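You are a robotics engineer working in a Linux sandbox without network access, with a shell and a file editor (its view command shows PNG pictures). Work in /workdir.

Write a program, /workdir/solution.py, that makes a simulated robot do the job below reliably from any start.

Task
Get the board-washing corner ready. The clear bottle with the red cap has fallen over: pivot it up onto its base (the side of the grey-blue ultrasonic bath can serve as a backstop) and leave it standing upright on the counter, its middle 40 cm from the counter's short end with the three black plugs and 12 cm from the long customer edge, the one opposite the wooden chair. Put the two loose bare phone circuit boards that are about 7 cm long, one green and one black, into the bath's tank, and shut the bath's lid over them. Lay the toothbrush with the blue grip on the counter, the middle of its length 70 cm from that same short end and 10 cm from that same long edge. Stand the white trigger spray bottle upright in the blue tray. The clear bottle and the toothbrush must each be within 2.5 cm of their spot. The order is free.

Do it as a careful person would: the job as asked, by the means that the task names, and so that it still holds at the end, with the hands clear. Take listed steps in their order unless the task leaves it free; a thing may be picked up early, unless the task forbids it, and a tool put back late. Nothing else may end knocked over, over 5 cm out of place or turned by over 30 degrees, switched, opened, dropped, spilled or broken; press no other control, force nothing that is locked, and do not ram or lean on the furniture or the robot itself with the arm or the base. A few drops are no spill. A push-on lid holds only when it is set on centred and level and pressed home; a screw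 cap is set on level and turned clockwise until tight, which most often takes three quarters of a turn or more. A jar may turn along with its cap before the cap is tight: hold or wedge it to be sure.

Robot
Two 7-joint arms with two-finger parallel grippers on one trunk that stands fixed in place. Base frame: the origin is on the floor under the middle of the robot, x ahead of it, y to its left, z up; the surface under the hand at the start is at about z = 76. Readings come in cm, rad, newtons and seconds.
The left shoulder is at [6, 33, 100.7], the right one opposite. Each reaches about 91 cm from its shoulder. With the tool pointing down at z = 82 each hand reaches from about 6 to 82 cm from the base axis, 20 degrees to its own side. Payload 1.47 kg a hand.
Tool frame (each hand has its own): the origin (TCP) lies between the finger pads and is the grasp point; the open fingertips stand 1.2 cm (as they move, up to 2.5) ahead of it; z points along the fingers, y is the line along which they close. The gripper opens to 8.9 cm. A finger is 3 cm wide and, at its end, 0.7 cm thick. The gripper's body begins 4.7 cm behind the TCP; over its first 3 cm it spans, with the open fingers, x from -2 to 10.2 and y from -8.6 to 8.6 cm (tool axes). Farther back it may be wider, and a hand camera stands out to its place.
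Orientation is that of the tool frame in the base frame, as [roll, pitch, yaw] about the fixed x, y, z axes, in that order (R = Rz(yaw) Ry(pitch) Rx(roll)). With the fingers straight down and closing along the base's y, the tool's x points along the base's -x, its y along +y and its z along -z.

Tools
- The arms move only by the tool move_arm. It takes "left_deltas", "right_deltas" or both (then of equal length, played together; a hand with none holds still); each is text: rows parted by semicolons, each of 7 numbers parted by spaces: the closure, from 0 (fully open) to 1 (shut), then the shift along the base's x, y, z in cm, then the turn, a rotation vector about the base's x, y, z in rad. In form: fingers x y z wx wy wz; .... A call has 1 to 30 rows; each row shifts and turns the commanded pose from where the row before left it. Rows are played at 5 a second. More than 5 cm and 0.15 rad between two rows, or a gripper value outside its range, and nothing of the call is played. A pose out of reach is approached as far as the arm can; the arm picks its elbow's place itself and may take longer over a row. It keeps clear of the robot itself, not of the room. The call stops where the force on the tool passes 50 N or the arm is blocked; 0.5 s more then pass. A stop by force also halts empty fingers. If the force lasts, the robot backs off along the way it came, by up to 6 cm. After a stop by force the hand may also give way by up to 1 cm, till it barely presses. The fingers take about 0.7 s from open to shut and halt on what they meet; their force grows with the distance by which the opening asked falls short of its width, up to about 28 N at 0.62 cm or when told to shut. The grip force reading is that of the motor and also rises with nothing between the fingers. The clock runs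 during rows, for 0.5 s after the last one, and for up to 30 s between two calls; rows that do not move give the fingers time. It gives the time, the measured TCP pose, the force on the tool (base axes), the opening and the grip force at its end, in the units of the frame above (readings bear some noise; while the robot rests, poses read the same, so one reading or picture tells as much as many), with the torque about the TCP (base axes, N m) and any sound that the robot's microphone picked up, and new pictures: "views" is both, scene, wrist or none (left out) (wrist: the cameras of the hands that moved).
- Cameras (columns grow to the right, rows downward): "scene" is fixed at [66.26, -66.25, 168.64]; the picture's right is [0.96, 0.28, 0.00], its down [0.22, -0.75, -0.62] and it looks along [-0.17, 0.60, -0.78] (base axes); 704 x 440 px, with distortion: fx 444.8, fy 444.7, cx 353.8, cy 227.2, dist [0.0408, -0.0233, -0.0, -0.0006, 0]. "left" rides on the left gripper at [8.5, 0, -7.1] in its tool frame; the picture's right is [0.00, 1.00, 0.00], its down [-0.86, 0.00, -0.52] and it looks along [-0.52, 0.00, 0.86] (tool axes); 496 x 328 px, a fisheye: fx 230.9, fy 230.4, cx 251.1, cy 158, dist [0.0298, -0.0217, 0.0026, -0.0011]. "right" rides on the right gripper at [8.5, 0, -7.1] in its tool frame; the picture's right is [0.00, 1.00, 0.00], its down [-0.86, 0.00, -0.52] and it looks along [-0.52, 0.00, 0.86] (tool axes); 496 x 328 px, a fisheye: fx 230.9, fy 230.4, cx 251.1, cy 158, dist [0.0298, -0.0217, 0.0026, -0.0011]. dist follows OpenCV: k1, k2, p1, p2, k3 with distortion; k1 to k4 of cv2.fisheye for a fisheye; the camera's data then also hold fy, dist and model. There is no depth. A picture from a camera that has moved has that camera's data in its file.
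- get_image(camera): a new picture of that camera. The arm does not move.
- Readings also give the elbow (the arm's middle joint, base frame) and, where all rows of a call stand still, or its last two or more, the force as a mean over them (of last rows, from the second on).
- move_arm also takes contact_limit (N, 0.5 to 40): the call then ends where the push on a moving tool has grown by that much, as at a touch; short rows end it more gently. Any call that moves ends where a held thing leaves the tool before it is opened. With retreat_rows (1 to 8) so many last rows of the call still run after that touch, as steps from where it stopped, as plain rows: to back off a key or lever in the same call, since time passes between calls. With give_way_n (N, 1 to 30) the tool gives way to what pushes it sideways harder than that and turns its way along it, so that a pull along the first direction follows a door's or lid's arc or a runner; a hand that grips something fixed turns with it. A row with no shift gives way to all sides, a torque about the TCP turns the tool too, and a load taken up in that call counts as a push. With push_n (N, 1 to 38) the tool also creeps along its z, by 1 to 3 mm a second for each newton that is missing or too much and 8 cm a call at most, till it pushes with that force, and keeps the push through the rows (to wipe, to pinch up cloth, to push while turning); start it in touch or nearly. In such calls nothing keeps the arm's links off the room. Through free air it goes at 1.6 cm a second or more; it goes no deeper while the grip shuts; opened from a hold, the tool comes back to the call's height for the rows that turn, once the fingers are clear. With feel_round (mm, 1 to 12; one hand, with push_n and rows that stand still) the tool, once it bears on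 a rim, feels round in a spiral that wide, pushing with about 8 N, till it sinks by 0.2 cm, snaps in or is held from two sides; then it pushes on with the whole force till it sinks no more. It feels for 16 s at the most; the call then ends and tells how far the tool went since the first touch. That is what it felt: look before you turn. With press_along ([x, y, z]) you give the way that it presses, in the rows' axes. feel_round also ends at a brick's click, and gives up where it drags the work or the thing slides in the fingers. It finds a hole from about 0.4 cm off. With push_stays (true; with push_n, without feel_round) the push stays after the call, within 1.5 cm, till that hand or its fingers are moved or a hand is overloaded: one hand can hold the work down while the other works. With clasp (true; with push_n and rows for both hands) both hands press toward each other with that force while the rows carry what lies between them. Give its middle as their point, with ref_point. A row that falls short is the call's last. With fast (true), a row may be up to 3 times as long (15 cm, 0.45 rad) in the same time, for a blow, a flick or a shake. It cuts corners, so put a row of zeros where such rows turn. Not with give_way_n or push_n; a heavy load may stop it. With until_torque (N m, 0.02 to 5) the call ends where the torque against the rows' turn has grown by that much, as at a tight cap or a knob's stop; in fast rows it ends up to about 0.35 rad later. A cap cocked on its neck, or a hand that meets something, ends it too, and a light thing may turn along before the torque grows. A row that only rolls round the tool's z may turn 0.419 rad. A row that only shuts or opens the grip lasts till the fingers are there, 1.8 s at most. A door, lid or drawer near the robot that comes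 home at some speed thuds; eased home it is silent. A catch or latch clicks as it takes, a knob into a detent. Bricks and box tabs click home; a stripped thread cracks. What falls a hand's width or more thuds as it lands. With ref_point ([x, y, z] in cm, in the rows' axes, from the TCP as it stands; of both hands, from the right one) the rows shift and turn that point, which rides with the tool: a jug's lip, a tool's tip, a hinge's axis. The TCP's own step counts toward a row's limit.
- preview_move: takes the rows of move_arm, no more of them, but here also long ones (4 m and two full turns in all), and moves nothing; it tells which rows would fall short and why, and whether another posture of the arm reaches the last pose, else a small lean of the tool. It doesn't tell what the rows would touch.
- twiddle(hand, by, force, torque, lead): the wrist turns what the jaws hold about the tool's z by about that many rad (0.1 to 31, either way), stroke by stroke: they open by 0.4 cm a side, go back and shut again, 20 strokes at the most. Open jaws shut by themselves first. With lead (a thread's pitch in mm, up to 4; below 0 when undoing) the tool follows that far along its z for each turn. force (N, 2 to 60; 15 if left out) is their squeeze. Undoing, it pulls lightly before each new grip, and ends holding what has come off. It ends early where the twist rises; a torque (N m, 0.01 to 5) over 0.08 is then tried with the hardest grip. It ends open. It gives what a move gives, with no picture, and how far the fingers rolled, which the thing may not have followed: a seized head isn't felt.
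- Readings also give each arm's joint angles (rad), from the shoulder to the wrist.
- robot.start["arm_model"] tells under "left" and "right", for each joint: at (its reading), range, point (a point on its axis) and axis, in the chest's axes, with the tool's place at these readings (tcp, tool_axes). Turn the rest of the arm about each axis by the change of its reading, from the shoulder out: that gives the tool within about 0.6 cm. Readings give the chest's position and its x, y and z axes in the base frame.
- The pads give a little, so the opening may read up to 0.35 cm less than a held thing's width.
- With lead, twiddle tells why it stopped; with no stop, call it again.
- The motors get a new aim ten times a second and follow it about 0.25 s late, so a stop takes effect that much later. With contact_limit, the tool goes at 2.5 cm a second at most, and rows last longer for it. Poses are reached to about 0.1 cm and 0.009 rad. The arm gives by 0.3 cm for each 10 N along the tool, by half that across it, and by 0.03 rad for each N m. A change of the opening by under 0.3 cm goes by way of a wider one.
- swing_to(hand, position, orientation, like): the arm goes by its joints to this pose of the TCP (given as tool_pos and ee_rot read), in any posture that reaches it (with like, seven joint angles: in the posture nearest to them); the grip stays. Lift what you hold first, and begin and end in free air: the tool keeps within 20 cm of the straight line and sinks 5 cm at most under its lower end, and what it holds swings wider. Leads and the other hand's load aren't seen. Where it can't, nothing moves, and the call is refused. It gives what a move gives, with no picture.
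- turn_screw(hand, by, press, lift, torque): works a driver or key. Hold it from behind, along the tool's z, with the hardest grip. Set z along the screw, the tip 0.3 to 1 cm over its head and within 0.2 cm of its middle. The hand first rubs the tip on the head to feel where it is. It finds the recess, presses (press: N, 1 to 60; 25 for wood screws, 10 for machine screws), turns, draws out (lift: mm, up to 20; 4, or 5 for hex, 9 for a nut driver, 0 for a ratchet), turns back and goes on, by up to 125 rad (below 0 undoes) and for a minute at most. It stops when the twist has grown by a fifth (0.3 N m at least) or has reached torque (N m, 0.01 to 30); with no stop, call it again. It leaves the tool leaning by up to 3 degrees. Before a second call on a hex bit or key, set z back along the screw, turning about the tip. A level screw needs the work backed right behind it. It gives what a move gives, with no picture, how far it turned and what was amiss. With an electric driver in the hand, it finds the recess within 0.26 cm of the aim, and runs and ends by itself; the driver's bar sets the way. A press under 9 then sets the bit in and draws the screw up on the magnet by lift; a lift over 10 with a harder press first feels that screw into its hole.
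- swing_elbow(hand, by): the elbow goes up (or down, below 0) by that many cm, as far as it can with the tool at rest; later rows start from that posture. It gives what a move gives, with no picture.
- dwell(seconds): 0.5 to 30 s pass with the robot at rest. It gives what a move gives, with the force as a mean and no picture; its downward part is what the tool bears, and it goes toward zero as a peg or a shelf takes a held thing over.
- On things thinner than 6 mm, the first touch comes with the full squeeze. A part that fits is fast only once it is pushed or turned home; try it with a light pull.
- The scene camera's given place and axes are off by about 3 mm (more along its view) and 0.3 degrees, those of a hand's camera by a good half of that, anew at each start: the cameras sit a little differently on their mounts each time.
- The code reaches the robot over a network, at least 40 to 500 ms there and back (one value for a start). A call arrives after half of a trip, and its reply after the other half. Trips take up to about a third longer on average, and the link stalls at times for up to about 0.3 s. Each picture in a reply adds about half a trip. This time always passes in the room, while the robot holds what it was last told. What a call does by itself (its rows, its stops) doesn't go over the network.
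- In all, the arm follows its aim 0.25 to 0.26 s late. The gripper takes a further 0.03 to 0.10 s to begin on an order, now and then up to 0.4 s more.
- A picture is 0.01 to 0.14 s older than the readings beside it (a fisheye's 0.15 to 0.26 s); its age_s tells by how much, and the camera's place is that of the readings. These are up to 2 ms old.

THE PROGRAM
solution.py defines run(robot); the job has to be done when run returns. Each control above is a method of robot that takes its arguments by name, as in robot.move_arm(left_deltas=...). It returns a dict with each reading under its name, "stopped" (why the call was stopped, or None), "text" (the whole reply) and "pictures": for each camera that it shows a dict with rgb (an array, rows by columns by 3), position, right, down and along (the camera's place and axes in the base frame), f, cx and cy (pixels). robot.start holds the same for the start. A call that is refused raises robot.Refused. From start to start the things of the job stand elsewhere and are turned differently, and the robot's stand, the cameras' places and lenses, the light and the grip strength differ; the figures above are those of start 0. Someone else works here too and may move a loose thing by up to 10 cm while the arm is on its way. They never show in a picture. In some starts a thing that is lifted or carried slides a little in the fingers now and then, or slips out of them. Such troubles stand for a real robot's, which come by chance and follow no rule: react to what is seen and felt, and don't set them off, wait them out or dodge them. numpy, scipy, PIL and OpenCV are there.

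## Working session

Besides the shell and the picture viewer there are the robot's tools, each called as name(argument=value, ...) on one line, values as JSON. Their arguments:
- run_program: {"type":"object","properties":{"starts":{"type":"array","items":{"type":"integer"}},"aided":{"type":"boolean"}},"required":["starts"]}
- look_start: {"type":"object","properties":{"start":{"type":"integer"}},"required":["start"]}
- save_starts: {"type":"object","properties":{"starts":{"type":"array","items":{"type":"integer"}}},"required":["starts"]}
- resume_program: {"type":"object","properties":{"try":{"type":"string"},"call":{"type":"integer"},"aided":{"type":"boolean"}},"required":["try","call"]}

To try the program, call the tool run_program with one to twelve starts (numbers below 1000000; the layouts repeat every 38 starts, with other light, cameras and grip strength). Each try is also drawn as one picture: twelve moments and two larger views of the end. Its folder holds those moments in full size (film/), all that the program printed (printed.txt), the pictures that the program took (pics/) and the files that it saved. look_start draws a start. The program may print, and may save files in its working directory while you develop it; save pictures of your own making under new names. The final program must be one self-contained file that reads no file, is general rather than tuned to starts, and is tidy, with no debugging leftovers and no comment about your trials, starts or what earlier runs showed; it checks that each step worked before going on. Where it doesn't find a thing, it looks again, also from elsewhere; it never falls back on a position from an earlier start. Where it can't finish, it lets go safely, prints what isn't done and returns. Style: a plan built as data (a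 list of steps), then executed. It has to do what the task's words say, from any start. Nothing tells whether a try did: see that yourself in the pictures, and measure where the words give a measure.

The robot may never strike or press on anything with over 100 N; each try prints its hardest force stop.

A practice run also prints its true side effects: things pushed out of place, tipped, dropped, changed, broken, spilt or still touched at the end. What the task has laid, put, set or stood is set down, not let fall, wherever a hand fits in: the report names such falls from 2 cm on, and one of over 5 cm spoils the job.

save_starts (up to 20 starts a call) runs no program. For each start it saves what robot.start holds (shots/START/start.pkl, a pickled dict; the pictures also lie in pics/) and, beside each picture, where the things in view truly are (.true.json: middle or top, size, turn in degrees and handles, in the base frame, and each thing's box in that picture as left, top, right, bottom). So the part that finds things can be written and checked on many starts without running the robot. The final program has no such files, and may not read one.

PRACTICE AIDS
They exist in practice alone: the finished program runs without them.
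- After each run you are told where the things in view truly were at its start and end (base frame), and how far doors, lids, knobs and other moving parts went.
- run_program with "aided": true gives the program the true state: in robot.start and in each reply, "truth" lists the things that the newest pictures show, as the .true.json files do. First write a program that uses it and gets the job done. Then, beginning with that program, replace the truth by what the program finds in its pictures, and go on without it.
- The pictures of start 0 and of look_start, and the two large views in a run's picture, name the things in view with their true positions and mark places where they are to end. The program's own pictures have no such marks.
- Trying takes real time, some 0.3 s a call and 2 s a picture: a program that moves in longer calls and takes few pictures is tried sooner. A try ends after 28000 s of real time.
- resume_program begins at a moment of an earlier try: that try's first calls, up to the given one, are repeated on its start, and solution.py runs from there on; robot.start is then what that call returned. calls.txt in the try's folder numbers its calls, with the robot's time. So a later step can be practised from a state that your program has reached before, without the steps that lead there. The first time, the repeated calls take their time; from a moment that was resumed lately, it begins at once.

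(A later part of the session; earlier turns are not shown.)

```bash
cd /workdir; cat > dev/mont.py <<'E'
import cv2,sys,numpy as np
def mont(files,out,cols=3,scale=1.0,labels=None):
    ims=[]
    for i,f in enumerate(files):
        im=cv2.imread(f) if isinstance(f,str) else f.copy()
        if scale!=1: im=cv2.resize(im,None,fx=scale,fy=scale,interpolation=cv2.INTER_CUBIC if scale>1 else cv2.INTER_AREA)
        cv2.putText(im,str(labels[i] if labels else i),(5,20),0,0.6,(0,255,255),2)
        ims.append(im)
    h=max(i.shape[0] for i in ims);w=max(i.shape[1] for i in ims)
    rows=(len(ims)+cols-1)//cols
    M=np.zeros((rows*h,cols*w,3),np.uint8)
    for i,im in enumerate(ims):
        M[i//cols*h:i//cols*h+im.shape[0],i%cols*w:i%cols*w+im.shape[1]]=im
    cv2.imwrite(out,M)
if __name__=='__main__':
    cam=sys.argv[1]; ss=sys.argv[3:]
    mont([f'shots/{s}/pics/000_{cam}.png' for s in ss],sys.argv[2],3,1.0,ss)
E
python3 dev/mont.py scene v/a.png 1 3 5 10 11 14 20 32 35; python3 - <<'E'
import json
for s in range(38):
    d=json.load(open(f'/workdir/shots/{s}/pics/000_scene.json'));print(s,d['position'],d['along'],d['f'],d['dist'][:2], json.load(open(f'/workdir/shots/{s}/pics/000_left.json'))['f'])
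E
```

```text
0 [66.26, -66.25, 168.64] [-0.1732, 0.5983, -0.7823] 444.8 [0.0408, -0.0233] 230.9
1 [80.68, -100.15, 153.29] [-0.2711, 0.7538, -0.5986] 471.7 [0.0408, -0.0233] 230.9
2 [93.89, 32.71, 167.44] [-0.4896, -0.3277, -0.808] 595.7 [0.0408, -0.0233] 230.9
3 [75.73, -81.17, 154.83] [-0.3777, 0.7029, -0.6027] 516.2 [0.0408, -0.0233] 230.9
4 [112.67, 35.91, 160.17] [-0.6283, -0.3227, -0.7079] 578.3 [0.0408, -0.0233] 230.9
5 [28.87, -85.99, 148.01] [0.1978, 0.7765, -0.5983] 424.8 [0.0408, -0.0233] 230.9
6 [90.15, 50.8, 163.04] [-0.407, -0.5546, -0.7258] 453.4 [0.0408, -0.0233] 230.9
7 [108.74, 39.44, 203.09] [-0.405, -0.3922, -0.826] 601.9 [0.0408, -0.0233] 230.9
8 [79.92, 25.68, 169.51] [-0.3663, -0.2931, -0.8831] 522.4 [0.0408, -0.0233] 230.9
9 [104.11, -67.5, 158.72] [-0.5643, 0.5347, -0.629] 563.1 [0.0408, -0.0233] 230.9
10 [67.08, 64.59, 177.09] [-0.1018, -0.5571, -0.8242] 353.8 [0.0408, -0.0233] 230.9
11 [77.91, 67.31, 162.37] [-0.3323, -0.6088, -0.7204] 481.2 [0.0408, -0.0233] 230.9
12 [50.43, 69.26, 164.04] [-0.0776, -0.6396, -0.7648] 399.4 [0.0408, -0.0233] 230.9
13 [101.36, 40.3, 160.06] [-0.5384, -0.4321, -0.7235] 543.4 [0.0408, -0.0233] 230.9
14 [47.11, -82.87, 155.38] [0.0444, 0.7598, -0.6487] 445.8 [0.0408, -0.0233] 230.9
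15 [71.1, -72.25, 154.83] [-0.2537, 0.7351, -0.6288] 484.8 [0.0408, -0.0233] 230.9
16 [20.08, -86.04, 149.66] [0.2904, 0.759, -0.5827] 454.3 [0.0408, -0.0233] 230.9
17 [97.55, -91.26, 205.0] [-0.3515, 0.4984, -0.7925] 558.7 [0.0408, -0.0233] 230.9
18 [107.92, 18.42, 178.07] [-0.4997, -0.2218, -0.8373] 574.7 [0.0408, -0.0233] 230.9
19 [91.51, -50.2, 167.63] [-0.4284, 0.4503, -0.7834] 433.5 [0.0408, -0.0233] 230.9
20 [77.31, 42.18, 169.98] [-0.2838, -0.4789, -0.8307] 465.2 [0.0408, -0.0233] 230.9
21 [142.79, 24.28, 195.68] [-0.6484, -0.1907, -0.737] 601.9 [0.0408, -0.0233] 230.9
22 [91.15, 58.95, 148.47] [-0.4302, -0.6244, -0.6519] 466.9 [0.0408, -0.0233] 230.9
23 [73.34, -77.63, 181.28] [-0.2506, 0.4829, -0.8391] 400.7 [0.0408, -0.0233] 230.9
24 [111.37, 54.03, 151.57] [-0.5922, -0.5384, -0.5994] 566.7 [0.0408, -0.0233] 230.9
25 [75.36, 59.38, 162.43] [-0.2904, -0.6136, -0.7343] 422.6 [0.0408, -0.0233] 230.9
26 [102.85, -31.44, 162.5] [-0.6213, 0.2145, -0.7536] 492.4 [0.0408, -0.0233] 230.9
27 [97.41, -80.19, 160.45] [-0.443, 0.61, -0.657] 502.8 [0.0408, -0.0233] 230.9
28 [112.08, -22.56, 173.77] [-0.5967, 0.1522, -0.7879] 548.1 [0.0408, -0.0233] 230.9
29 [123.37, 45.5, 154.96] [-0.6017, -0.4755, -0.6418] 503.2 [0.0408, -0.0233] 230.9
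30 [64.26, 82.37, 186.87] [-0.0943, -0.6583, -0.7468] 574.6 [0.0408, -0.0233] 230.9
31 [19.18, -77.03, 147.68] [0.3645, 0.7186, -0.5922] 439.7 [0.0408, -0.0233] 230.9
32 [92.97, -49.74, 178.1] [-0.5213, 0.0966, -0.8479] 521.5 [0.0408, -0.0233] 230.9
33 [125.12, -83.31, 195.85] [-0.517, 0.4825, -0.7071] 601.9 [0.0408, -0.0233] 230.9
34 [83.81, -54.95, 174.76] [-0.3166, 0.4361, -0.8424] 413.6 [0.0408, -0.0233] 230.9
35 [103.92, -30.12, 165.65] [-0.4932, 0.3058, -0.8144] 426.2 [0.0408, -0.0233] 230.9
36 [68.58, -82.24, 145.84] [-0.1363, 0.8233, -0.551] 490.1 [0.0408, -0.0233] 230.9
37 [119.03, -26.09, 179.43] [-0.5797, 0.0632, -0.8124] 535.4 [0.0408, -0.0233] 230.9
```

View /workdir/v/a.png

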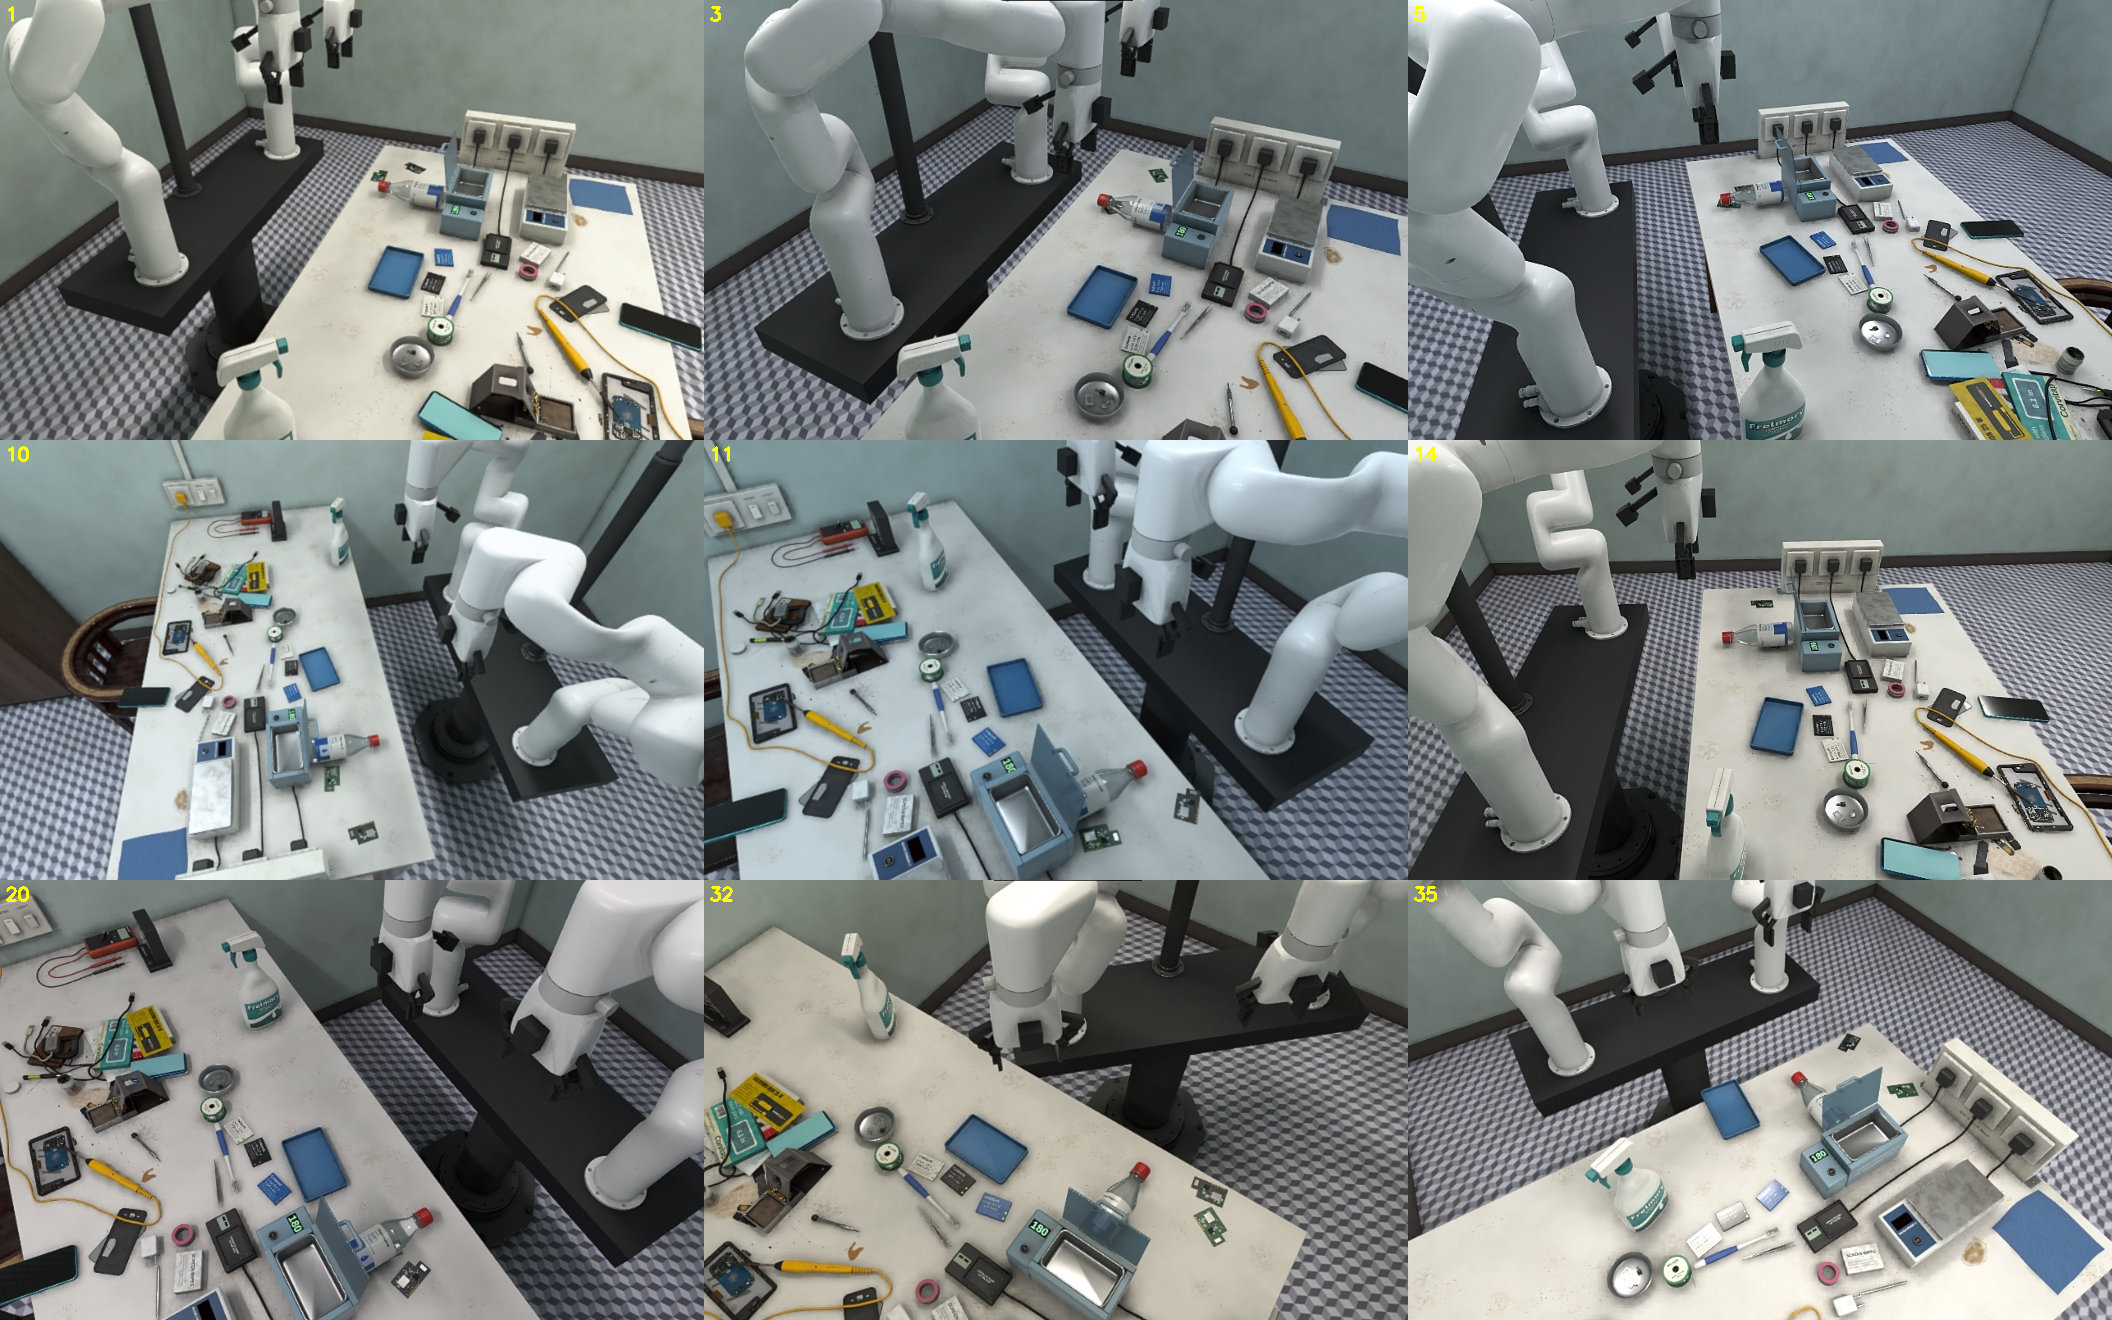

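```bash
cd /workdir; python3 - <<'E'
import sys; sys.path.insert(0,'dev')
from mont import mont
ss=[('left',0),('right',0),('left',5),('left',14),('left',27),('right',32)]
mont([f'shots/{s}/pics/000_{c}.png' for c,s in ss],'v/a.png',2,1.6,[f'{c}{s}' for c,s in ss])
E
python3 - <<'E'
import pickle,json
for s in range(0,38,3):
    d=pickle.load(open(f'/workdir/shots/{s}/start.pkl','rb'));print(s,d['left_tool_pos'],d['right_tool_pos'],d['left_ee_rot'],d['right_ee_rot'],d['chest position'])
for t in json.load(open('/workdir/shots/2/pics/000_scene.true.json'))['things']:
    if 'ultra' in t['name']: print(t)
E
```

```text
0 [35.21, 17.12, 112.98] [38.41, -7.64, 108.33] [-3.141, 0.0, -3.141] [3.142, 0.0, -3.142] [0.01, -0.01, 100.71]
3 [37.75, 26.8, 114.73] [38.89, -4.71, 107.42] [-3.141, 0.0, -3.14] [3.141, 0.0, 3.141] [0.0, -0.02, 100.7]
6 [36.46, 14.33, 107.97] [36.46, -14.29, 111.89] [3.141, 0.0, -3.142] [3.141, 0.0, -3.142] [-0.01, -0.01, 100.69]
9 [36.59, 28.36, 110.82] [38.89, -4.71, 112.73] [-3.141, 0.0, 3.141] [-3.142, 0.0, 3.142] [0.01, -0.02, 100.68]
12 [34.86, 17.87, 111.45] [38.09, -9.16, 110.26] [-3.142, 0.0, 3.141] [3.141, 0.0, 3.141] [0.01, 0.0, 100.71]
15 [30.41, 24.64, 118.15] [37.9, -9.82, 111.24] [-3.141, 0.0, -3.142] [3.141, 0.0, 3.142] [-0.0, -0.0, 100.7]
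18 [40.23, 22.86, 108.26] [38.42, -7.53, 115.12] [3.141, 0.0, -3.142] [-3.142, 0.0, -3.142] [0.01, 0.0, 100.69]
21 [35.09, 17.41, 116.08] [36.54, -14.02, 114.76] [3.142, 0.0, -3.14] [3.141, 0.0, -3.141] [0.02, -0.01, 100.7]
24 [34.81, 17.95, 112.12] [38.14, -8.92, 112.51] [3.142, 0.0, -3.141] [-3.141, 0.0, -3.142] [-0.01, -0.01, 100.71]
27 [39.95, 23.4, 107.5] [38.2, -8.72, 117.98] [3.141, 0.002, -3.14] [3.141, 0.0, -3.142] [0.0, 0.0, 100.71]
30 [33.99, 19.45, 116.82] [36.35, -14.55, 110.97] [3.141, 0.0, 3.142] [3.142, 0.0, 3.141] [0.02, 0.02, 100.7]
33 [38.77, 25.25, 109.76] [37.16, -12.38, 115.88] [-3.142, 0.002, -3.14] [3.142, 0.0, 3.142] [-0.02, 0.0, 100.69]
36 [39.75, 23.68, 108.28] [38.59, -6.7, 111.97] [-3.142, 0.0, 3.141] [-3.142, 0.0, -3.141] [-0.01, 0.01, 100.71]
{'name': 'ultrasonic tank', 'top': [68.5, 15.0, 81.3], 'size': [12.4, 7.0], 'yaw': 90.0}
{'name': 'ultrasonic bath', 'centre': [68.5, 12.2, 80.9], 'size': [21.5, 10.4, 9.8], 'yaw': 90.0, 'tilt': 0, 'foot_top_z': [76.0, 85.8], 'box': [258, 325, 418, 456]}
```

View /workdir/v/a.png

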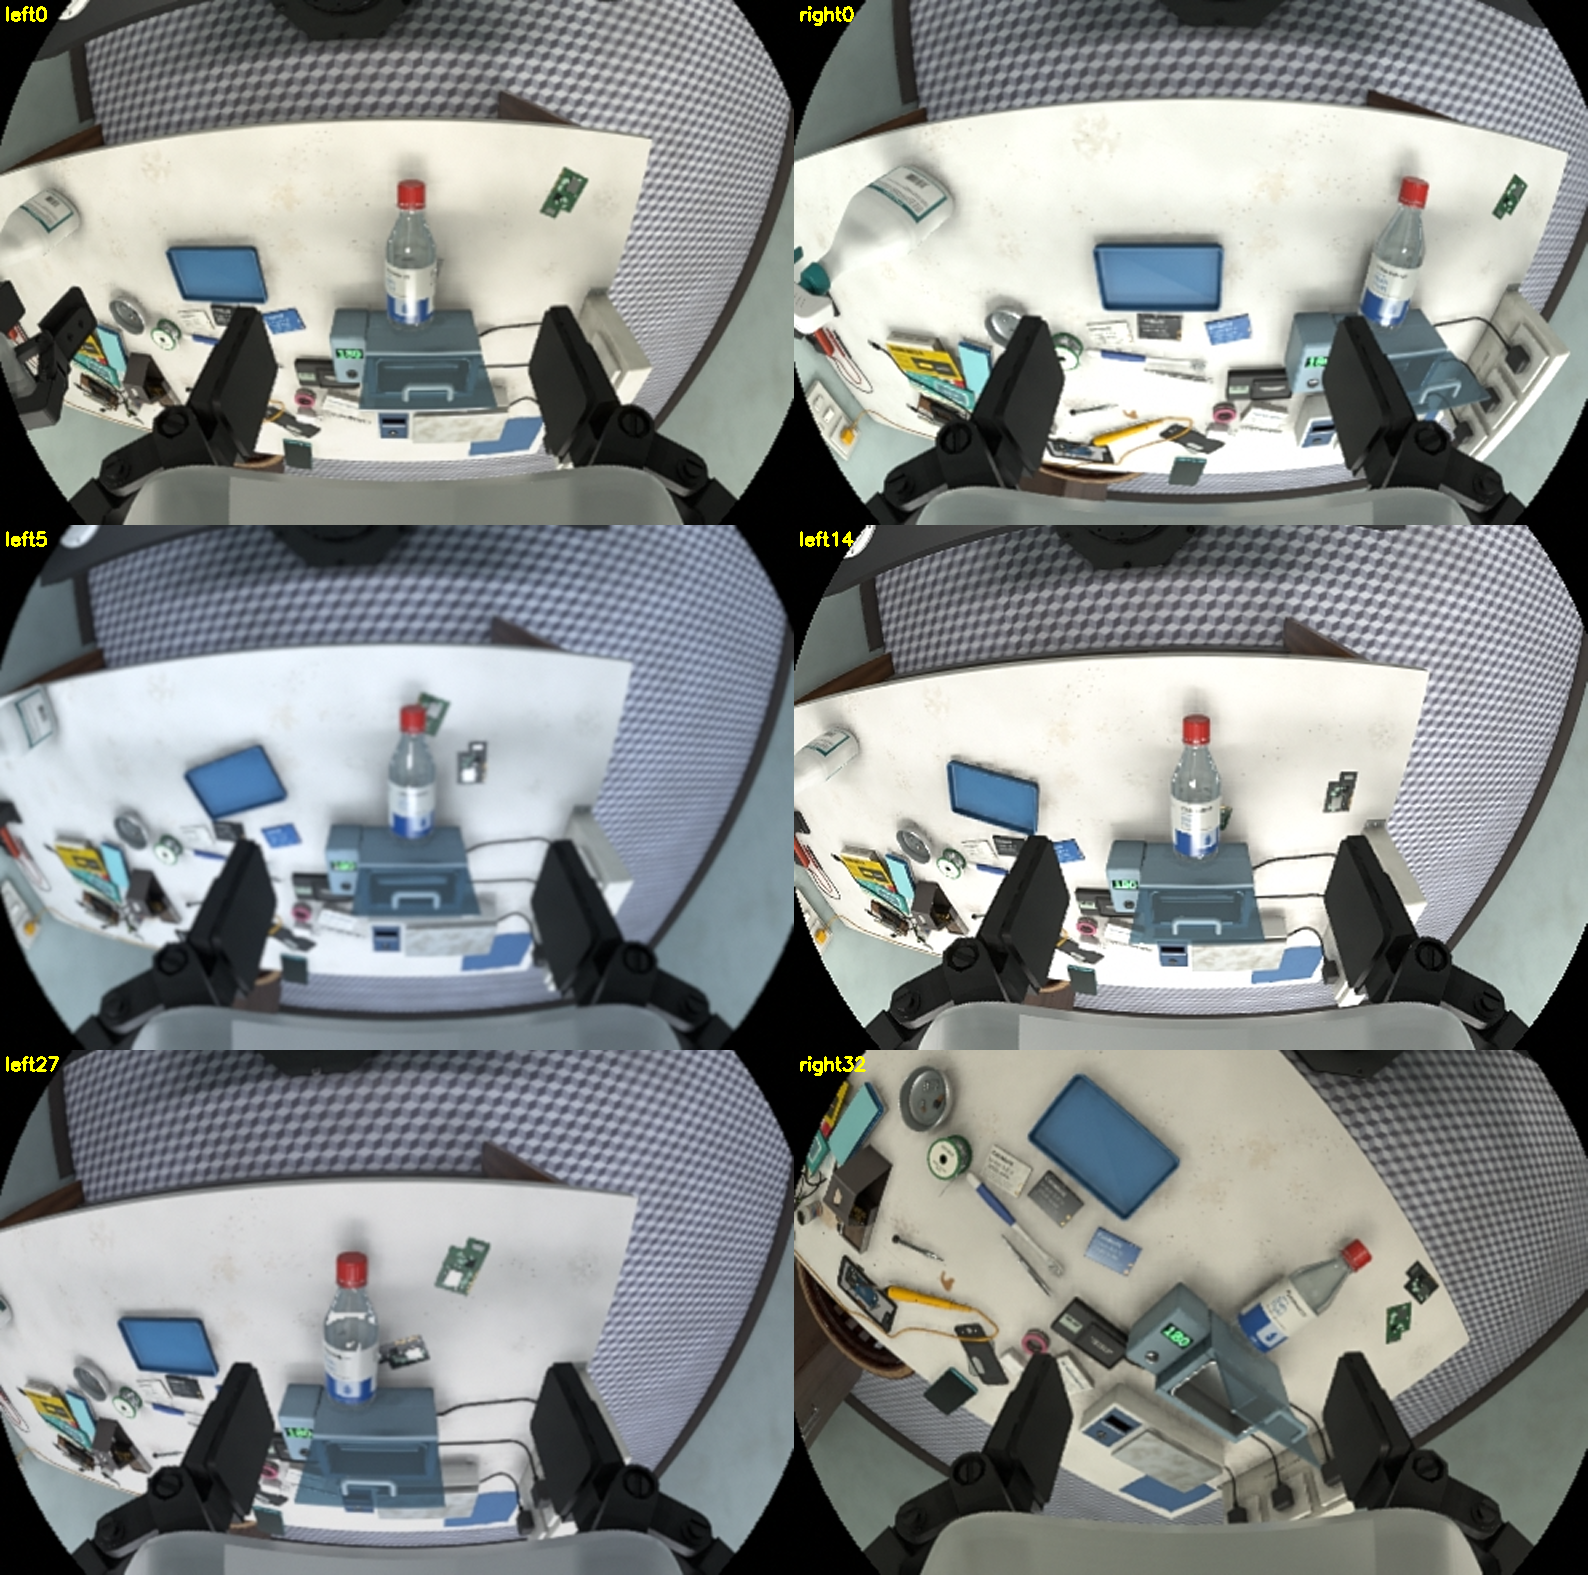

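```bash
cd /workdir; mkdir -p src; cat > dev/base.py <<'E'
import numpy as np, cv2, pickle, json, os
from scipy.spatial.transform import Rotation as Rot
def unit(v): v=np.asarray(v,float); return v/np.linalg.norm(v)
def rv(v): return Rot.from_rotvec(np.asarray(v,float)).as_matrix()
def torv(R): return Rot.from_matrix(R).as_rotvec()
def rpy(R): return Rot.from_matrix(R).as_euler('xyz')
DOWN=np.diag([-1.,1,-1])
def tool(yaw=0,tilt=0,tdir=0):
    """down, turned by yaw (deg), tip leaning by tilt (deg) toward heading tdir"""
    a=np.radians(tdir)
    return rv(np.radians(tilt)*np.array([np.sin(a),-np.cos(a),0]))@rv([0,0,np.radians(yaw)])@DOWN
class Cam:
    def __init__(s,p):
        s.rgb=p.get('rgb'); s.o=np.array(p['position'],float); s.R=np.array([p['right'],p['down'],p['along']],float)
        s.fx=p['f']; s.fy=p.get('fy',p['f']); s.cx=p['cx']; s.cy=p['cy']; s.k=np.array(p['dist'],float); s.fish=p['model']=='fisheye'
    def project(s,P):
        q=(np.asarray(P,float)-s.o)@s.R.T
        if s.fish:
            r=np.hypot(q[...,0],q[...,1])+1e-9; t=np.arctan2(r,q[...,2]); t2=t*t
            d=t*(1+t2*(s.k[0]+t2*(s.k[1]+t2*(s.k[2]+t2*s.k[3]))))/r
            d=np.where(t<1.3,d,1e3)
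            x,y=q[...,0]*d,q[...,1]*d
        else:
            z=np.maximum(q[...,2],1e-3); a,b=q[...,0]/z,q[...,1]/z; r2=np.minimum(a*a+b*b,2.0)
            g=1+r2*(s.k[0]+r2*(s.k[1]+r2*s.k[4]))
            x=a*g+2*s.k[2]*a*b+s.k[3]*(r2+2*a*a); y=b*g+s.k[2]*(r2+2*b*b)+2*s.k[3]*a*b
        return np.stack([x*s.fx+s.cx,y*s.fy+s.cy],-1)
    def rays(s,uv):
        uv=np.asarray(uv,float); K=np.array([[s.fx,0,s.cx],[0,s.fy,s.cy],[0,0,1]])
        if s.fish:
            x=(uv[...,0]-s.cx)/s.fx; y=(uv[...,1]-s.cy)/s.fy; d=np.hypot(x,y)+1e-9; t=d.copy()
            for _ in range(12):
                t2=t*t; t=d/(1+t2*(s.k[0]+t2*(s.k[1]+t2*(s.k[2]+t2*s.k[3]))))
            q=np.stack([x/d*np.sin(t),y/d*np.sin(t),np.cos(t)],-1)
        else:
            n=cv2.undistortPoints(uv.reshape(-1,1,2),K,s.k).reshape(uv.shape)
            q=np.concatenate([n,np.ones(uv.shape[:-1]+(1,))],-1); q/=np.linalg.norm(q,axis=-1,keepdims=True)
        return q@s.R
    def hit(s,uv,z):
        d=s.rays(uv); return s.o+d*((z-s.o[2])/d[...,2])[...,None]
    def ortho(s,x0,x1,y0,y1,z,res=0.1):
        X,Y=np.meshgrid(np.arange(x1,x0,-res),np.arange(y1,y0,-res),indexing='ij')
        uv=s.project(np.stack([X,Y,np.full_like(X,z)],-1)).astype(np.float32)
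        return cv2.remap(s.rgb,uv[...,0],uv[...,1],cv2.INTER_CUBIC)
def loadcam(png):
    p=json.load(open(png[:-4]+'.json')); p['rgb']=cv2.imread(png)[...,::-1].copy(); return Cam(p)
class Bot:
    def __init__(s,robot):
        s.r=robot; s.last=robot.start; s.grip={'left':0.,'right':0.}; s.truth={}; s.take(robot.start)
    def take(s,o):
        s.last={**s.last,**o}
        t=o.get('truth')
        if t:
            for x in (t['things'] if isinstance(t,dict) else t): s.truth[x['name']+('_top' if 'top' in x else '')]=x
        return o
    def pose(s,h): return np.array(s.last[h+'_tool_pos'],float),Rot.from_euler('xyz',s.last[h+'_ee_rot']).as_matrix()
    def rows(s,h,way,g=None,step=4.0,turn=0.13):
        p,R=s.pose(h); g=s.grip[h] if g is None else g; s.grip[h]=g; out=[]
        for p1,R1 in way:
            p1=np.asarray(p1,float); R1=R if R1 is None else R1
            w=torv(R1@R.T); n=int(max(1,np.ceil(np.linalg.norm(p1-p)/step),np.ceil(np.linalg.norm(w)/turn)))
            out+=[[g,*((p1-p)/n),*(w/n)]]*n; p,R=p1,R1
        return out
    def play(s,h,rows,**k):
        for i in range(0,len(rows),30):
            kk=dict(k)
            if i+30<len(rows): kk.pop('views',None)
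            o=s.take(s.r.move_arm(**{h+'_deltas':'; '.join(' '.join('%.4f'%v for v in r) for r in rows[i:i+30])},**kk))
            if o['stopped']: print('STOP',o['stopped']); break
        return o
    def go(s,h,p,R=None,g=None,step=4.0,turn=0.13,**k): return s.play(h,s.rows(h,[(p,R)],g,step,turn),**k)
    def hold(s,h,g,n=3,**k):
        s.grip[h]=g; return s.play(h,[[g,0,0,0,0,0,0]]*n,**k)
    def say(s,h,tag=''):
        L=s.last; print(tag,'t',L['time_s'],L[h+'_tool_pos'],L[h+'_ee_rot'],'F',L[h+'_wrist_force'],'T',L[h+'_torque'],'w',L[h+'_grip_width'],L[h+'_grip_force'],'q',L[h+'_joint angles'])
E
cat > solution.py <<'E'
import sys,os
sys.path.insert(0,'/workdir/dev')
from base import *
def run(robot):
    print(os.getcwd()); b=Bot(robot)
    print(type(robot.start['truth']), list(b.truth))
    # fingertip reach against opening
    h='right'
    b.go(h,[43,-12,90],tool(0))
    for g in (0,0.15,0.3,0.45,0.6,0.8,1.0):
        b.hold(h,g)
        b.go(h,[43,-12,79.2],tool(0))
        o=b.go(h,[43,-12,76.5],tool(0),step=0.2,contact_limit=3)
        b.say(h,g)
        if g==0: print(o['text'])
        b.go(h,[43,-12,80],tool(0))
    b.go(h,[40,-20,110],tool(0),g=0)
    h='left'
    b.go(h,[40,39,90],tool(0),views='wrist')
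    b.go(h,[42,39,84],tool(0),views='wrist')
    b.go(h,[50,20,105],tool(0),views='wrist')
    b.go(h,[62,20,108],tool(0),views='wrist'); b.say(h)
    o=robot.preview_move(left_deltas='0 30 0 0 0 0 0'); print(o['text'])
    o=b.take(robot.swing_to(hand=h,position=[68,20,104],orientation=list(rpy(tool(180))))); print(o['text'])
    robot.get_image(camera='left')
    robot.get_image(camera='scene')
E
```

```text
(no output)
```

run_program(starts=[0], aided=true)

```text
start 0: the program ran to its end; ended at 54 s after 38 calls; force stops 0; side effects: none; picture: runs/003_start0/film.png
truly, at the start (base frame, cm): bath fluid bottle middle [52.3, 18.2, 79.4], turned 92.0 degrees; customer side top [47.5, -28.0, 76.0], turned 90.0 degrees; corroded green phone board middle [44.3, 39.2, 76.1], turned -21.0 degrees; ultrasonic tank top [68.5, 20.0, 81.3], turned 90.0 degrees; bath lid middle [62.2, 20.0, 91.7], turned to 100.0 degrees (shut 0.0, open 100.0); board brush middle [72.5, -15.0, 76.8], turned 82.0 degrees; alcohol spray middle [43.5, -43.8, 89.5], turned 55.0 degrees; blue parts tray top [57.0, -12.0, 76.3], turned 90.0 degrees; lid middle [43.1, 18.2, 78.9], turned 92.0 degrees; blue parts tray middle [57.0, -12.0, 76.8], turned 90.0 degrees; alcohol spray trigger middle [41.4, -46.8, 98.5], turned to -0.0 degrees (shut 0.0, open 20.0); black phone battery middle [66.0, -12.5, 76.3], turned 86.0 degrees; blue phone battery middle [66.5, -2.5, 76.3], turned 104.0 degrees; bath start key middle [71.1, 9.3, 83.1], slid to -0.0 (shut 0.0, open 0.2)
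truly, at the end (base frame, cm): bath fluid bottle middle [52.3, 18.2, 79.4], turned 92.0 degrees; customer side top [47.5, -28.0, 76.0], turned 90.0 degrees; corroded green phone board middle [44.3, 39.2, 76.1], turned -21.0 degrees; ultrasonic tank top [68.5, 20.0, 81.3], turned 90.0 degrees; bath lid middle [62.2, 20.0, 91.7], turned to 100.0 degrees (shut 0.0, open 100.0); board brush middle [72.5, -15.0, 76.8], turned 82.0 degrees; alcohol spray middle [43.5, -43.8, 89.5], turned 55.0 degrees; blue parts tray top [57.0, -12.0, 76.3], turned 90.0 degrees; bath start key middle [71.1, 9.3, 83.1], slid to -0.0 (shut 0.0, open 0.2); ultrasonic bath middle [68.5, 17.3, 80.9], turned 90.0 degrees; alcohol spray trigger middle [41.4, -46.8, 98.5], turned to -0.0 degrees (shut 0.0, open 20.0); ultrasonic bath plug middle [67.0, 45.9, 87.5], turned 0.0 degrees; battery charger cord middle [77.7, 29.9, 77.2]; battery charger plug middle [77.5, 45.9, 87.5], turned 0.0 degrees; ultrasonic bath cord middle [67.4, 38.7, 78.0]; warmer key middle [91.3, 15.2, 81.6], slid to -0.0 (shut 0.0, open 0.2)
truly, parts that move: bath lid turns from 0 (shut) to 100 (open) degrees: 100 at the start, 100 to 100 on the way, 100 at the end; alcohol spray trigger turns from 0 (shut) to 20 (open) degrees: -0 at the start, -0 to -0 on the way, -0 at the end; bath start key slides from 0 (shut) to 2 (open) mm: -0 at the start, -0 to -0 on the way, -0 at the end; warmer key slides from 0 (shut) to 2 (open) mm: -0 at the start, -0 to -0 on the way, -0 at the end
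 tool got
0.3 t 18.5 [42.97, -11.97, 78.08] [3.142, 0.0, -3.142] F [-0.3, -0.2, 0.0] T [0.03, 0.03, -0.01] w 6.2 0.0 q [0.621, 0.199, -0.101, 2.414, 0.04, 0.529, -2.653]
STOP stopped in row 7 (right hand): the force on the tool changed by as much as was asked; the commanded pose now lies on the row's line, as far along as the tool got
0.45 t 23.6 [42.9, -11.9, 78.3] [-3.141, 0.002, -3.141] F [-0.5, -0.6, 1.0] T [0.03, -0.04, -0.01] w 4.89 0.1 q [0.616, 0.192, -0.094, 2.414, 0.035, 0.534, -2.648]
STOP stopped in row 6 (right hand): the force on the tool changed by as much as was asked; the commanded pose now lies on the row's line, as far along as the tool got
0.6 t 28.6 [42.98, -12.09, 78.44] [-3.141, 0.002, -3.141] F [0.5, 0.1, 0.2] T [0.01, -0.01, -0.01] w 3.62 0.0 q [0.606, 0.187, -0.087, 2.416, 0.031, 0.539, -2.651]
STOP stopped in row 5 (right hand): the force on the tool changed by as much as was asked; the commanded pose now lies on the row's line, as far along as the tool got
0.8 t 33.5 [42.95, -11.94, 78.53] [3.142, 0.0, -3.142] F [0.5, -1.1, 0.6] T [-0.06, 0.0, 0.04] w 1.79 0.2 q [0.6, 0.187, -0.08, 2.412, 0.03, 0.543, -2.646]
STOP stopped in row 5 (right hand): the force on the tool changed by as much as was asked; the commanded pose now lies on the row's line, as far along as the tool got
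1.0 t 38.4 [43.01, -12.04, 78.44] [3.14, 0.002, 3.142] F [-0.2, -1.0, -0.6] T [0.0, 0.0, 0.0] w 0.0 22.9 q [0.592, 0.188, -0.075, 2.414, 0.028, 0.539, -2.648]
 t 49.2 [61.66, 20.12, 107.94] [3.14, 0.0, 3.14] F [0.1, 0.5, -0.1] T [0.0, 0.0, 0.01] w 8.86 0.0 q [0.691, 0.408, -0.641, 1.262, 0.239, 1.546, -3.058]
left hand would fall short: row 1 (row 1: joint 7 at its end (1 is at the shoulder); short by 23.1 cm and 0.0 rad; no clear posture reaches the last pose from here)
time_s: 53.8
left_tool_pos: [67.99, 19.98, 103.98]
left_ee_rot: [-3.139, 0.0, 0.0]
left_wrist_force: [-0.5, 0.5, 0.0]
left_torque: [-0.01, 0.01, 0.0]
left_grip_width: 8.86
left_grip_force: 0.1
left_joint angles: [0.396, 0.646, -0.347, 0.956, 0.204, 1.569, 0.115]
left_elbow: [26.63, 26.32, 120.88]
right_tool_pos: [40.16, -20.05, 109.83]
right_ee_rot: [3.14, -0.005, 3.141]
right_wrist_force: [-0.7, 0.8, -0.1]
right_torque: [0.01, -0.02, 0.01]
right_grip_width: 8.87
right_grip_force: 0.0
right_joint angles: [0.522, -0.375, -0.127, 2.033, -0.044, 1.485, -2.735]
right_elbow: [1.01, -36.62, 129.87]
chest position: [0.01, -0.01, 100.71]
chest axes: [[1.0, 0.0, 0.0], [0.0, 1.0, 0.0], [0.0, 0.0, 1.0]]
```

```bash
cd /workdir; ls runs/003_start0 runs/003_start0/*/; head -c 2500 runs/003_start0/printed.txt; head -20 runs/003_start0/calls.txt | cut -c1-200; python3 - <<'E'
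import sys,glob; sys.path.insert(0,'dev')
from mont import mont
f=sorted(glob.glob('runs/003_start0/pics/*.png'));f=[x for x in f if '000_' not in x];print(f)
mont(f,'v/a.png',3,1.3)
E
```

```text
runs/003_start0:
calls.txt
film
film.png
pics
printed.txt
solution.py

runs/003_start0/film/:
00_0s.png
01_7s.png
02_13s.png
03_18s.png
04_24s.png
05_29s.png
06_36s.png
07_42s.png
08_48s.png
09_54s.png
10_54s.png
11_54s.png

runs/003_start0/pics/:
000_left.json
000_left.png
000_right.json
000_right.png
000_scene.json
000_scene.png
038_left.json
038_left.png
039_left.json
039_left.png
040_left.json
040_left.png
042_left.json
042_left.png
046_left.json
046_left.png
047_scene.json
047_scene.png
/workdir/runs/003_start0
<class 'list'> ['bath fluid bottle', 'customer side_top', 'corroded green phone board', 'ultrasonic tank_top', 'bath lid', 'board brush', 'alcohol spray', 'blue parts tray_top', 'lid', 'blue parts tray', 'alcohol spray trigger', 'black phone battery', 'blue phone battery', 'bath start key']
STOP stopped in row 12 (right hand): the force on the tool changed by as much as was asked; the commanded pose now lies on the row's line, as far along as the tool got
0 t 7.2 [42.86, -11.96, 77.24] [3.142, 0.0, -3.142] F [-0.1, 0.3, 0.7] T [0.0, 0.02, -0.05] w 8.91 0.1 q [0.641, 0.222, -0.117, 2.417, 0.054, 0.504, -2.662]
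time_s: 7.2
left_tool_pos: [35.21, 17.12, 112.98]
left_ee_rot: [-3.141, 0.0, -3.141]
left_wrist_force: [0.1, 0.8, 0.7]
left_torque: [0.02, -0.02, 0.0]
left_grip_width: 8.86
left_grip_force: 0.0
left_joint angles: [1.189, -0.548, -0.473, 2.009, -0.241, 1.628, -2.379]
left_elbow: [4.13, 44.47, 128.18]
right_tool_pos: [42.86, -11.96, 77.24]
right_ee_rot: [3.142, 0.0, -3.142]
right_wrist_force: [-0.1, 0.3, 0.7]
right_torque: [0.0, 0.02, -0.05]
right_grip_width: 8.91
right_grip_force: 0.1
right_joint angles: [0.641, 0.222, -0.117, 2.417, 0.054, 0.504, -2.662]
right_elbow: [15.57, -26.28, 128.02]
right joints allow a turn about the tool's z of: [6.283, -0.524]
chest position: [0.01, -0.01, 100.71]
chest axes: [[1.0, 0.0, 0.0], [0.0, 1.0, 0.0], [0.0, 0.0, 1.0]]
stopped in row 12 (right hand): the force on the tool changed by as much as was asked; the commanded pose now lies on the row's line, as far along as the tool got
STOP stopped in row 10 (right hand): the force on the tool changed by as much as was asked; the commanded pose now lies on the row's line, as far along as the tool got
0.15 t 13.0 [42.97, -12.09, 77.71] [3.142, 0.0, -3.142] F [0.4, -0.9, 0.4] T [0.0, -0.02, 0.0] w 7.61 0.5 q [0.628, 0.209, -0.11, 2.416, 0.045, 0.518, -2.66]
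STOP stopped in row 8 (right hand): the force on the tool changed by as much as was asked; the commanded pose now lies on the row's line, as far along as the tool got
0.3 t 18.5 [42.97, -11.97, 78.08] [3.142, 0.0, -3.142] F [-0.3, -0.2, 0.0] T [0.03, 0.03, -0.01] w 6.2 0.0 q [0.621, 0.199, -0.101, 2.414, 0.04, 0.529, -2.653]
STOP stopped in row 7 (right hand): the force on the tool changed by as much as was asked; the commanded pose now lies on the row's line, as far along as the tool got
0.45 t 23.6 [42.9, -11.9, 78.3] [-3.141, 0.002, -3.141] F [-0.5, -0.6, 1.0] T [0.03, -0.04, -0.01] w 4.89 0.1 1 1.6 s move_arm
2 2.9 s move_arm
3 4.1 s move_arm
4 7.2 s move_arm
5 8.1 s move_arm
6 9.6 s move_arm
7 10.4 s move_arm
8 13.0 s move_arm
9 13.8 s move_arm
10 15.3 s move_arm
11 16.2 s move_arm
12 18.5 s move_arm
13 19.3 s move_arm
14 20.8 s move_arm
15 21.6 s move_arm
16 23.6 s move_arm
17 24.5 s move_arm
18 26.0 s move_arm
19 26.8 s move_arm
20 28.6 s move_arm
['runs/003_start0/pics/038_left.png', 'runs/003_start0/pics/039_left.png', 'runs/003_start0/pics/040_left.png', 'runs/003_start0/pics/042_left.png', 'runs/003_start0/pics/046_left.png', 'runs/003_start0/pics/047_scene.png']
```

View /workdir/v/a.png

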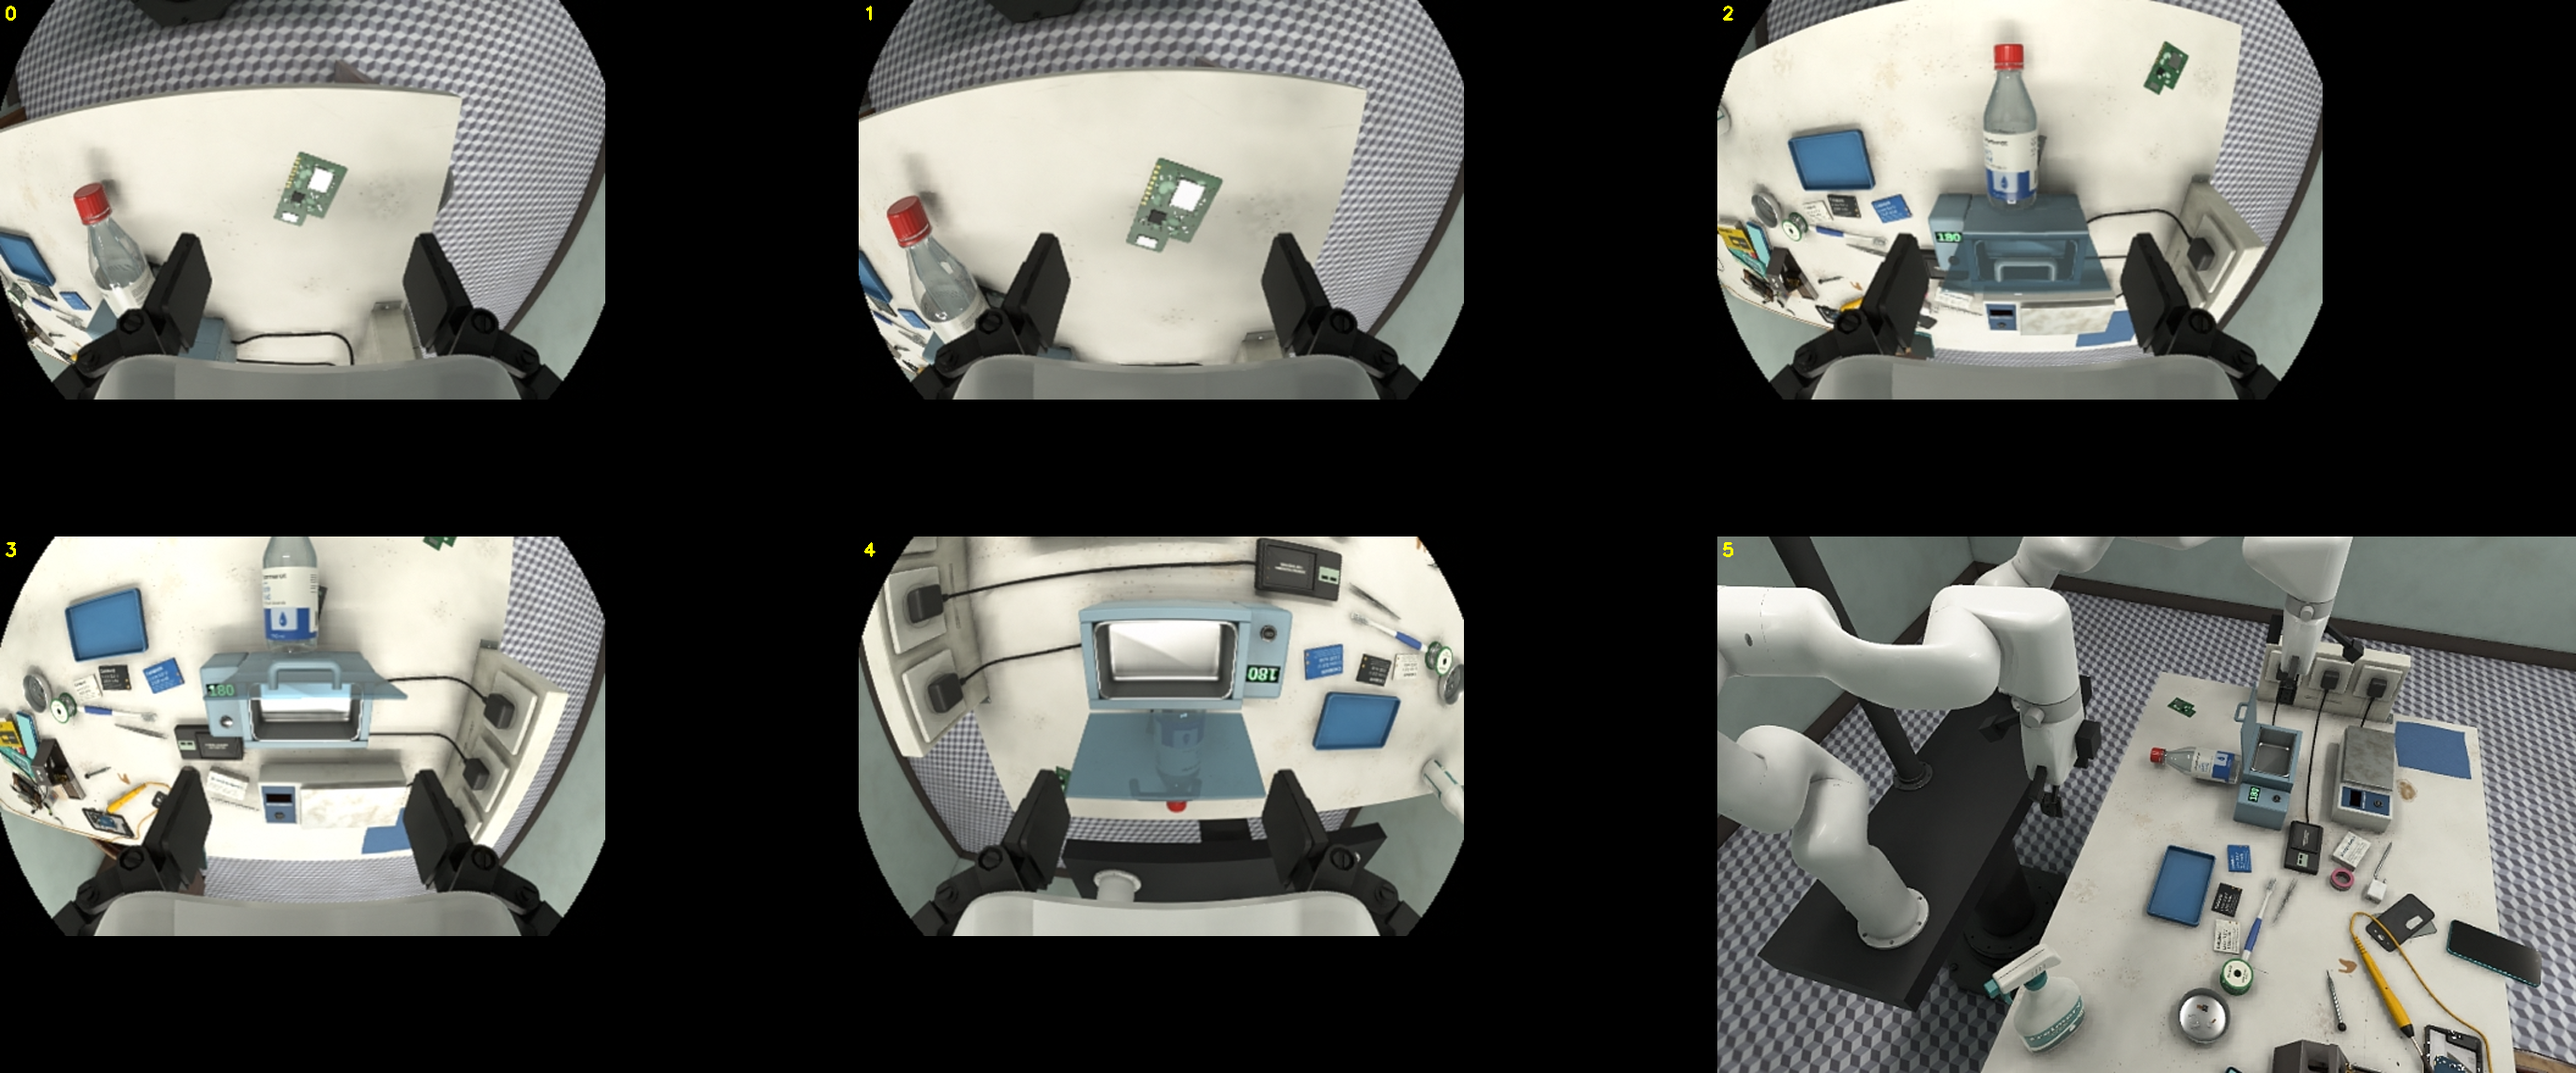

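```bash
cd /workdir; cat > solution.py <<'E'
import sys,os
sys.path.insert(0,'/workdir/dev')
from base import *
def run(robot):
    b=Bot(robot); c=Cam(robot.start['pictures']['scene']); r,d,a=c.R
    h='right'; P=c.o+48*a+7*r; out=[]
    def snap(tag,cam='scene',h='right'):
        o=b.take(robot.get_image(camera=cam)); out.append((tag,o['pictures'][cam],b.pose(h),b.last[h+'_grip_width']))
    def sw(h,p,R):
        try: b.take(robot.swing_to(hand=h,position=list(p),orientation=list(rpy(R)))); return True
        except robot.Refused as e: print('ref',e)
    b.go(h,[45,-20,125])
    R=np.array([-a,np.cross(r,-a),r]).T
    sw(h,P,R); 
    for g in (0,0.15,0.45,0.7,1): b.hold(h,g); snap('front%g'%g)
    b.hold(h,0)
    R=np.array([-d,np.cross(r,-d),r]).T
    sw(h,P,R); snap('side0'); b.hold(h,0.7); snap('side0.7'); b.hold(h,0)
    sw(h,[40,-20,120],tool(0))
    # sprayer views
    C=np.array([43.5,-43.8,92]); 
    def look(h,cam_at,target,up):
        al=unit(np.array(target,float)-cam_at); ri=unit(np.cross(al,up)); dn=np.cross(al,ri)
        M=np.array([[0,1,0],[-0.856,0,-0.5175],[-0.5175,0,0.856]])
        R=np.array([ri,dn,al]).T@M
        return np.array(cam_at)-R@[8.5,0,-7.1],R
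    n=np.array([np.cos(np.radians(145)),np.sin(np.radians(145)),0]); u=np.array([np.cos(np.radians(55)),np.sin(np.radians(55)),0])
    for tag,at in (('sp_side',C+26*n+[0,0,14]),('sp_back',C+26*u+[0,0,14])):
        p,R=look(h,at,C,[0,0,1])
        b.go(h,b.pose(h)[0]*[1,1,0]+[0,0,120])
        if sw(h,p+[0,0,8],R): b.go(h,p,R); snap(tag,'right')
    b.go(h,b.pose(h)[0]*[1,1,0]+[0,0,120])
    sw(h,[42,-44,115],tool(0)); snap('sp_top','right')
    b.go(h,[70,-15,108],tool(0)); b.go(h,[72,-15,90],tool(0)); snap('brush','right')
    b.go(h,[40,-20,115],tool(0))
    h='left'
    C=np.array([62,20,86])
    for tag,at in (('bath_y',np.array([60,44,98.])),('bath_x',np.array([38,20,100.]))):
        p,R=look(h,at,C,[0,0,1])
        if sw(h,p+[0,0,12],R): b.go(h,p,R); snap(tag,'left','left'); b.go(h,p+[0,0,12],R)
    pickle.dump(out,open('out.pkl','wb'))
E
```

```text
(no output)
```

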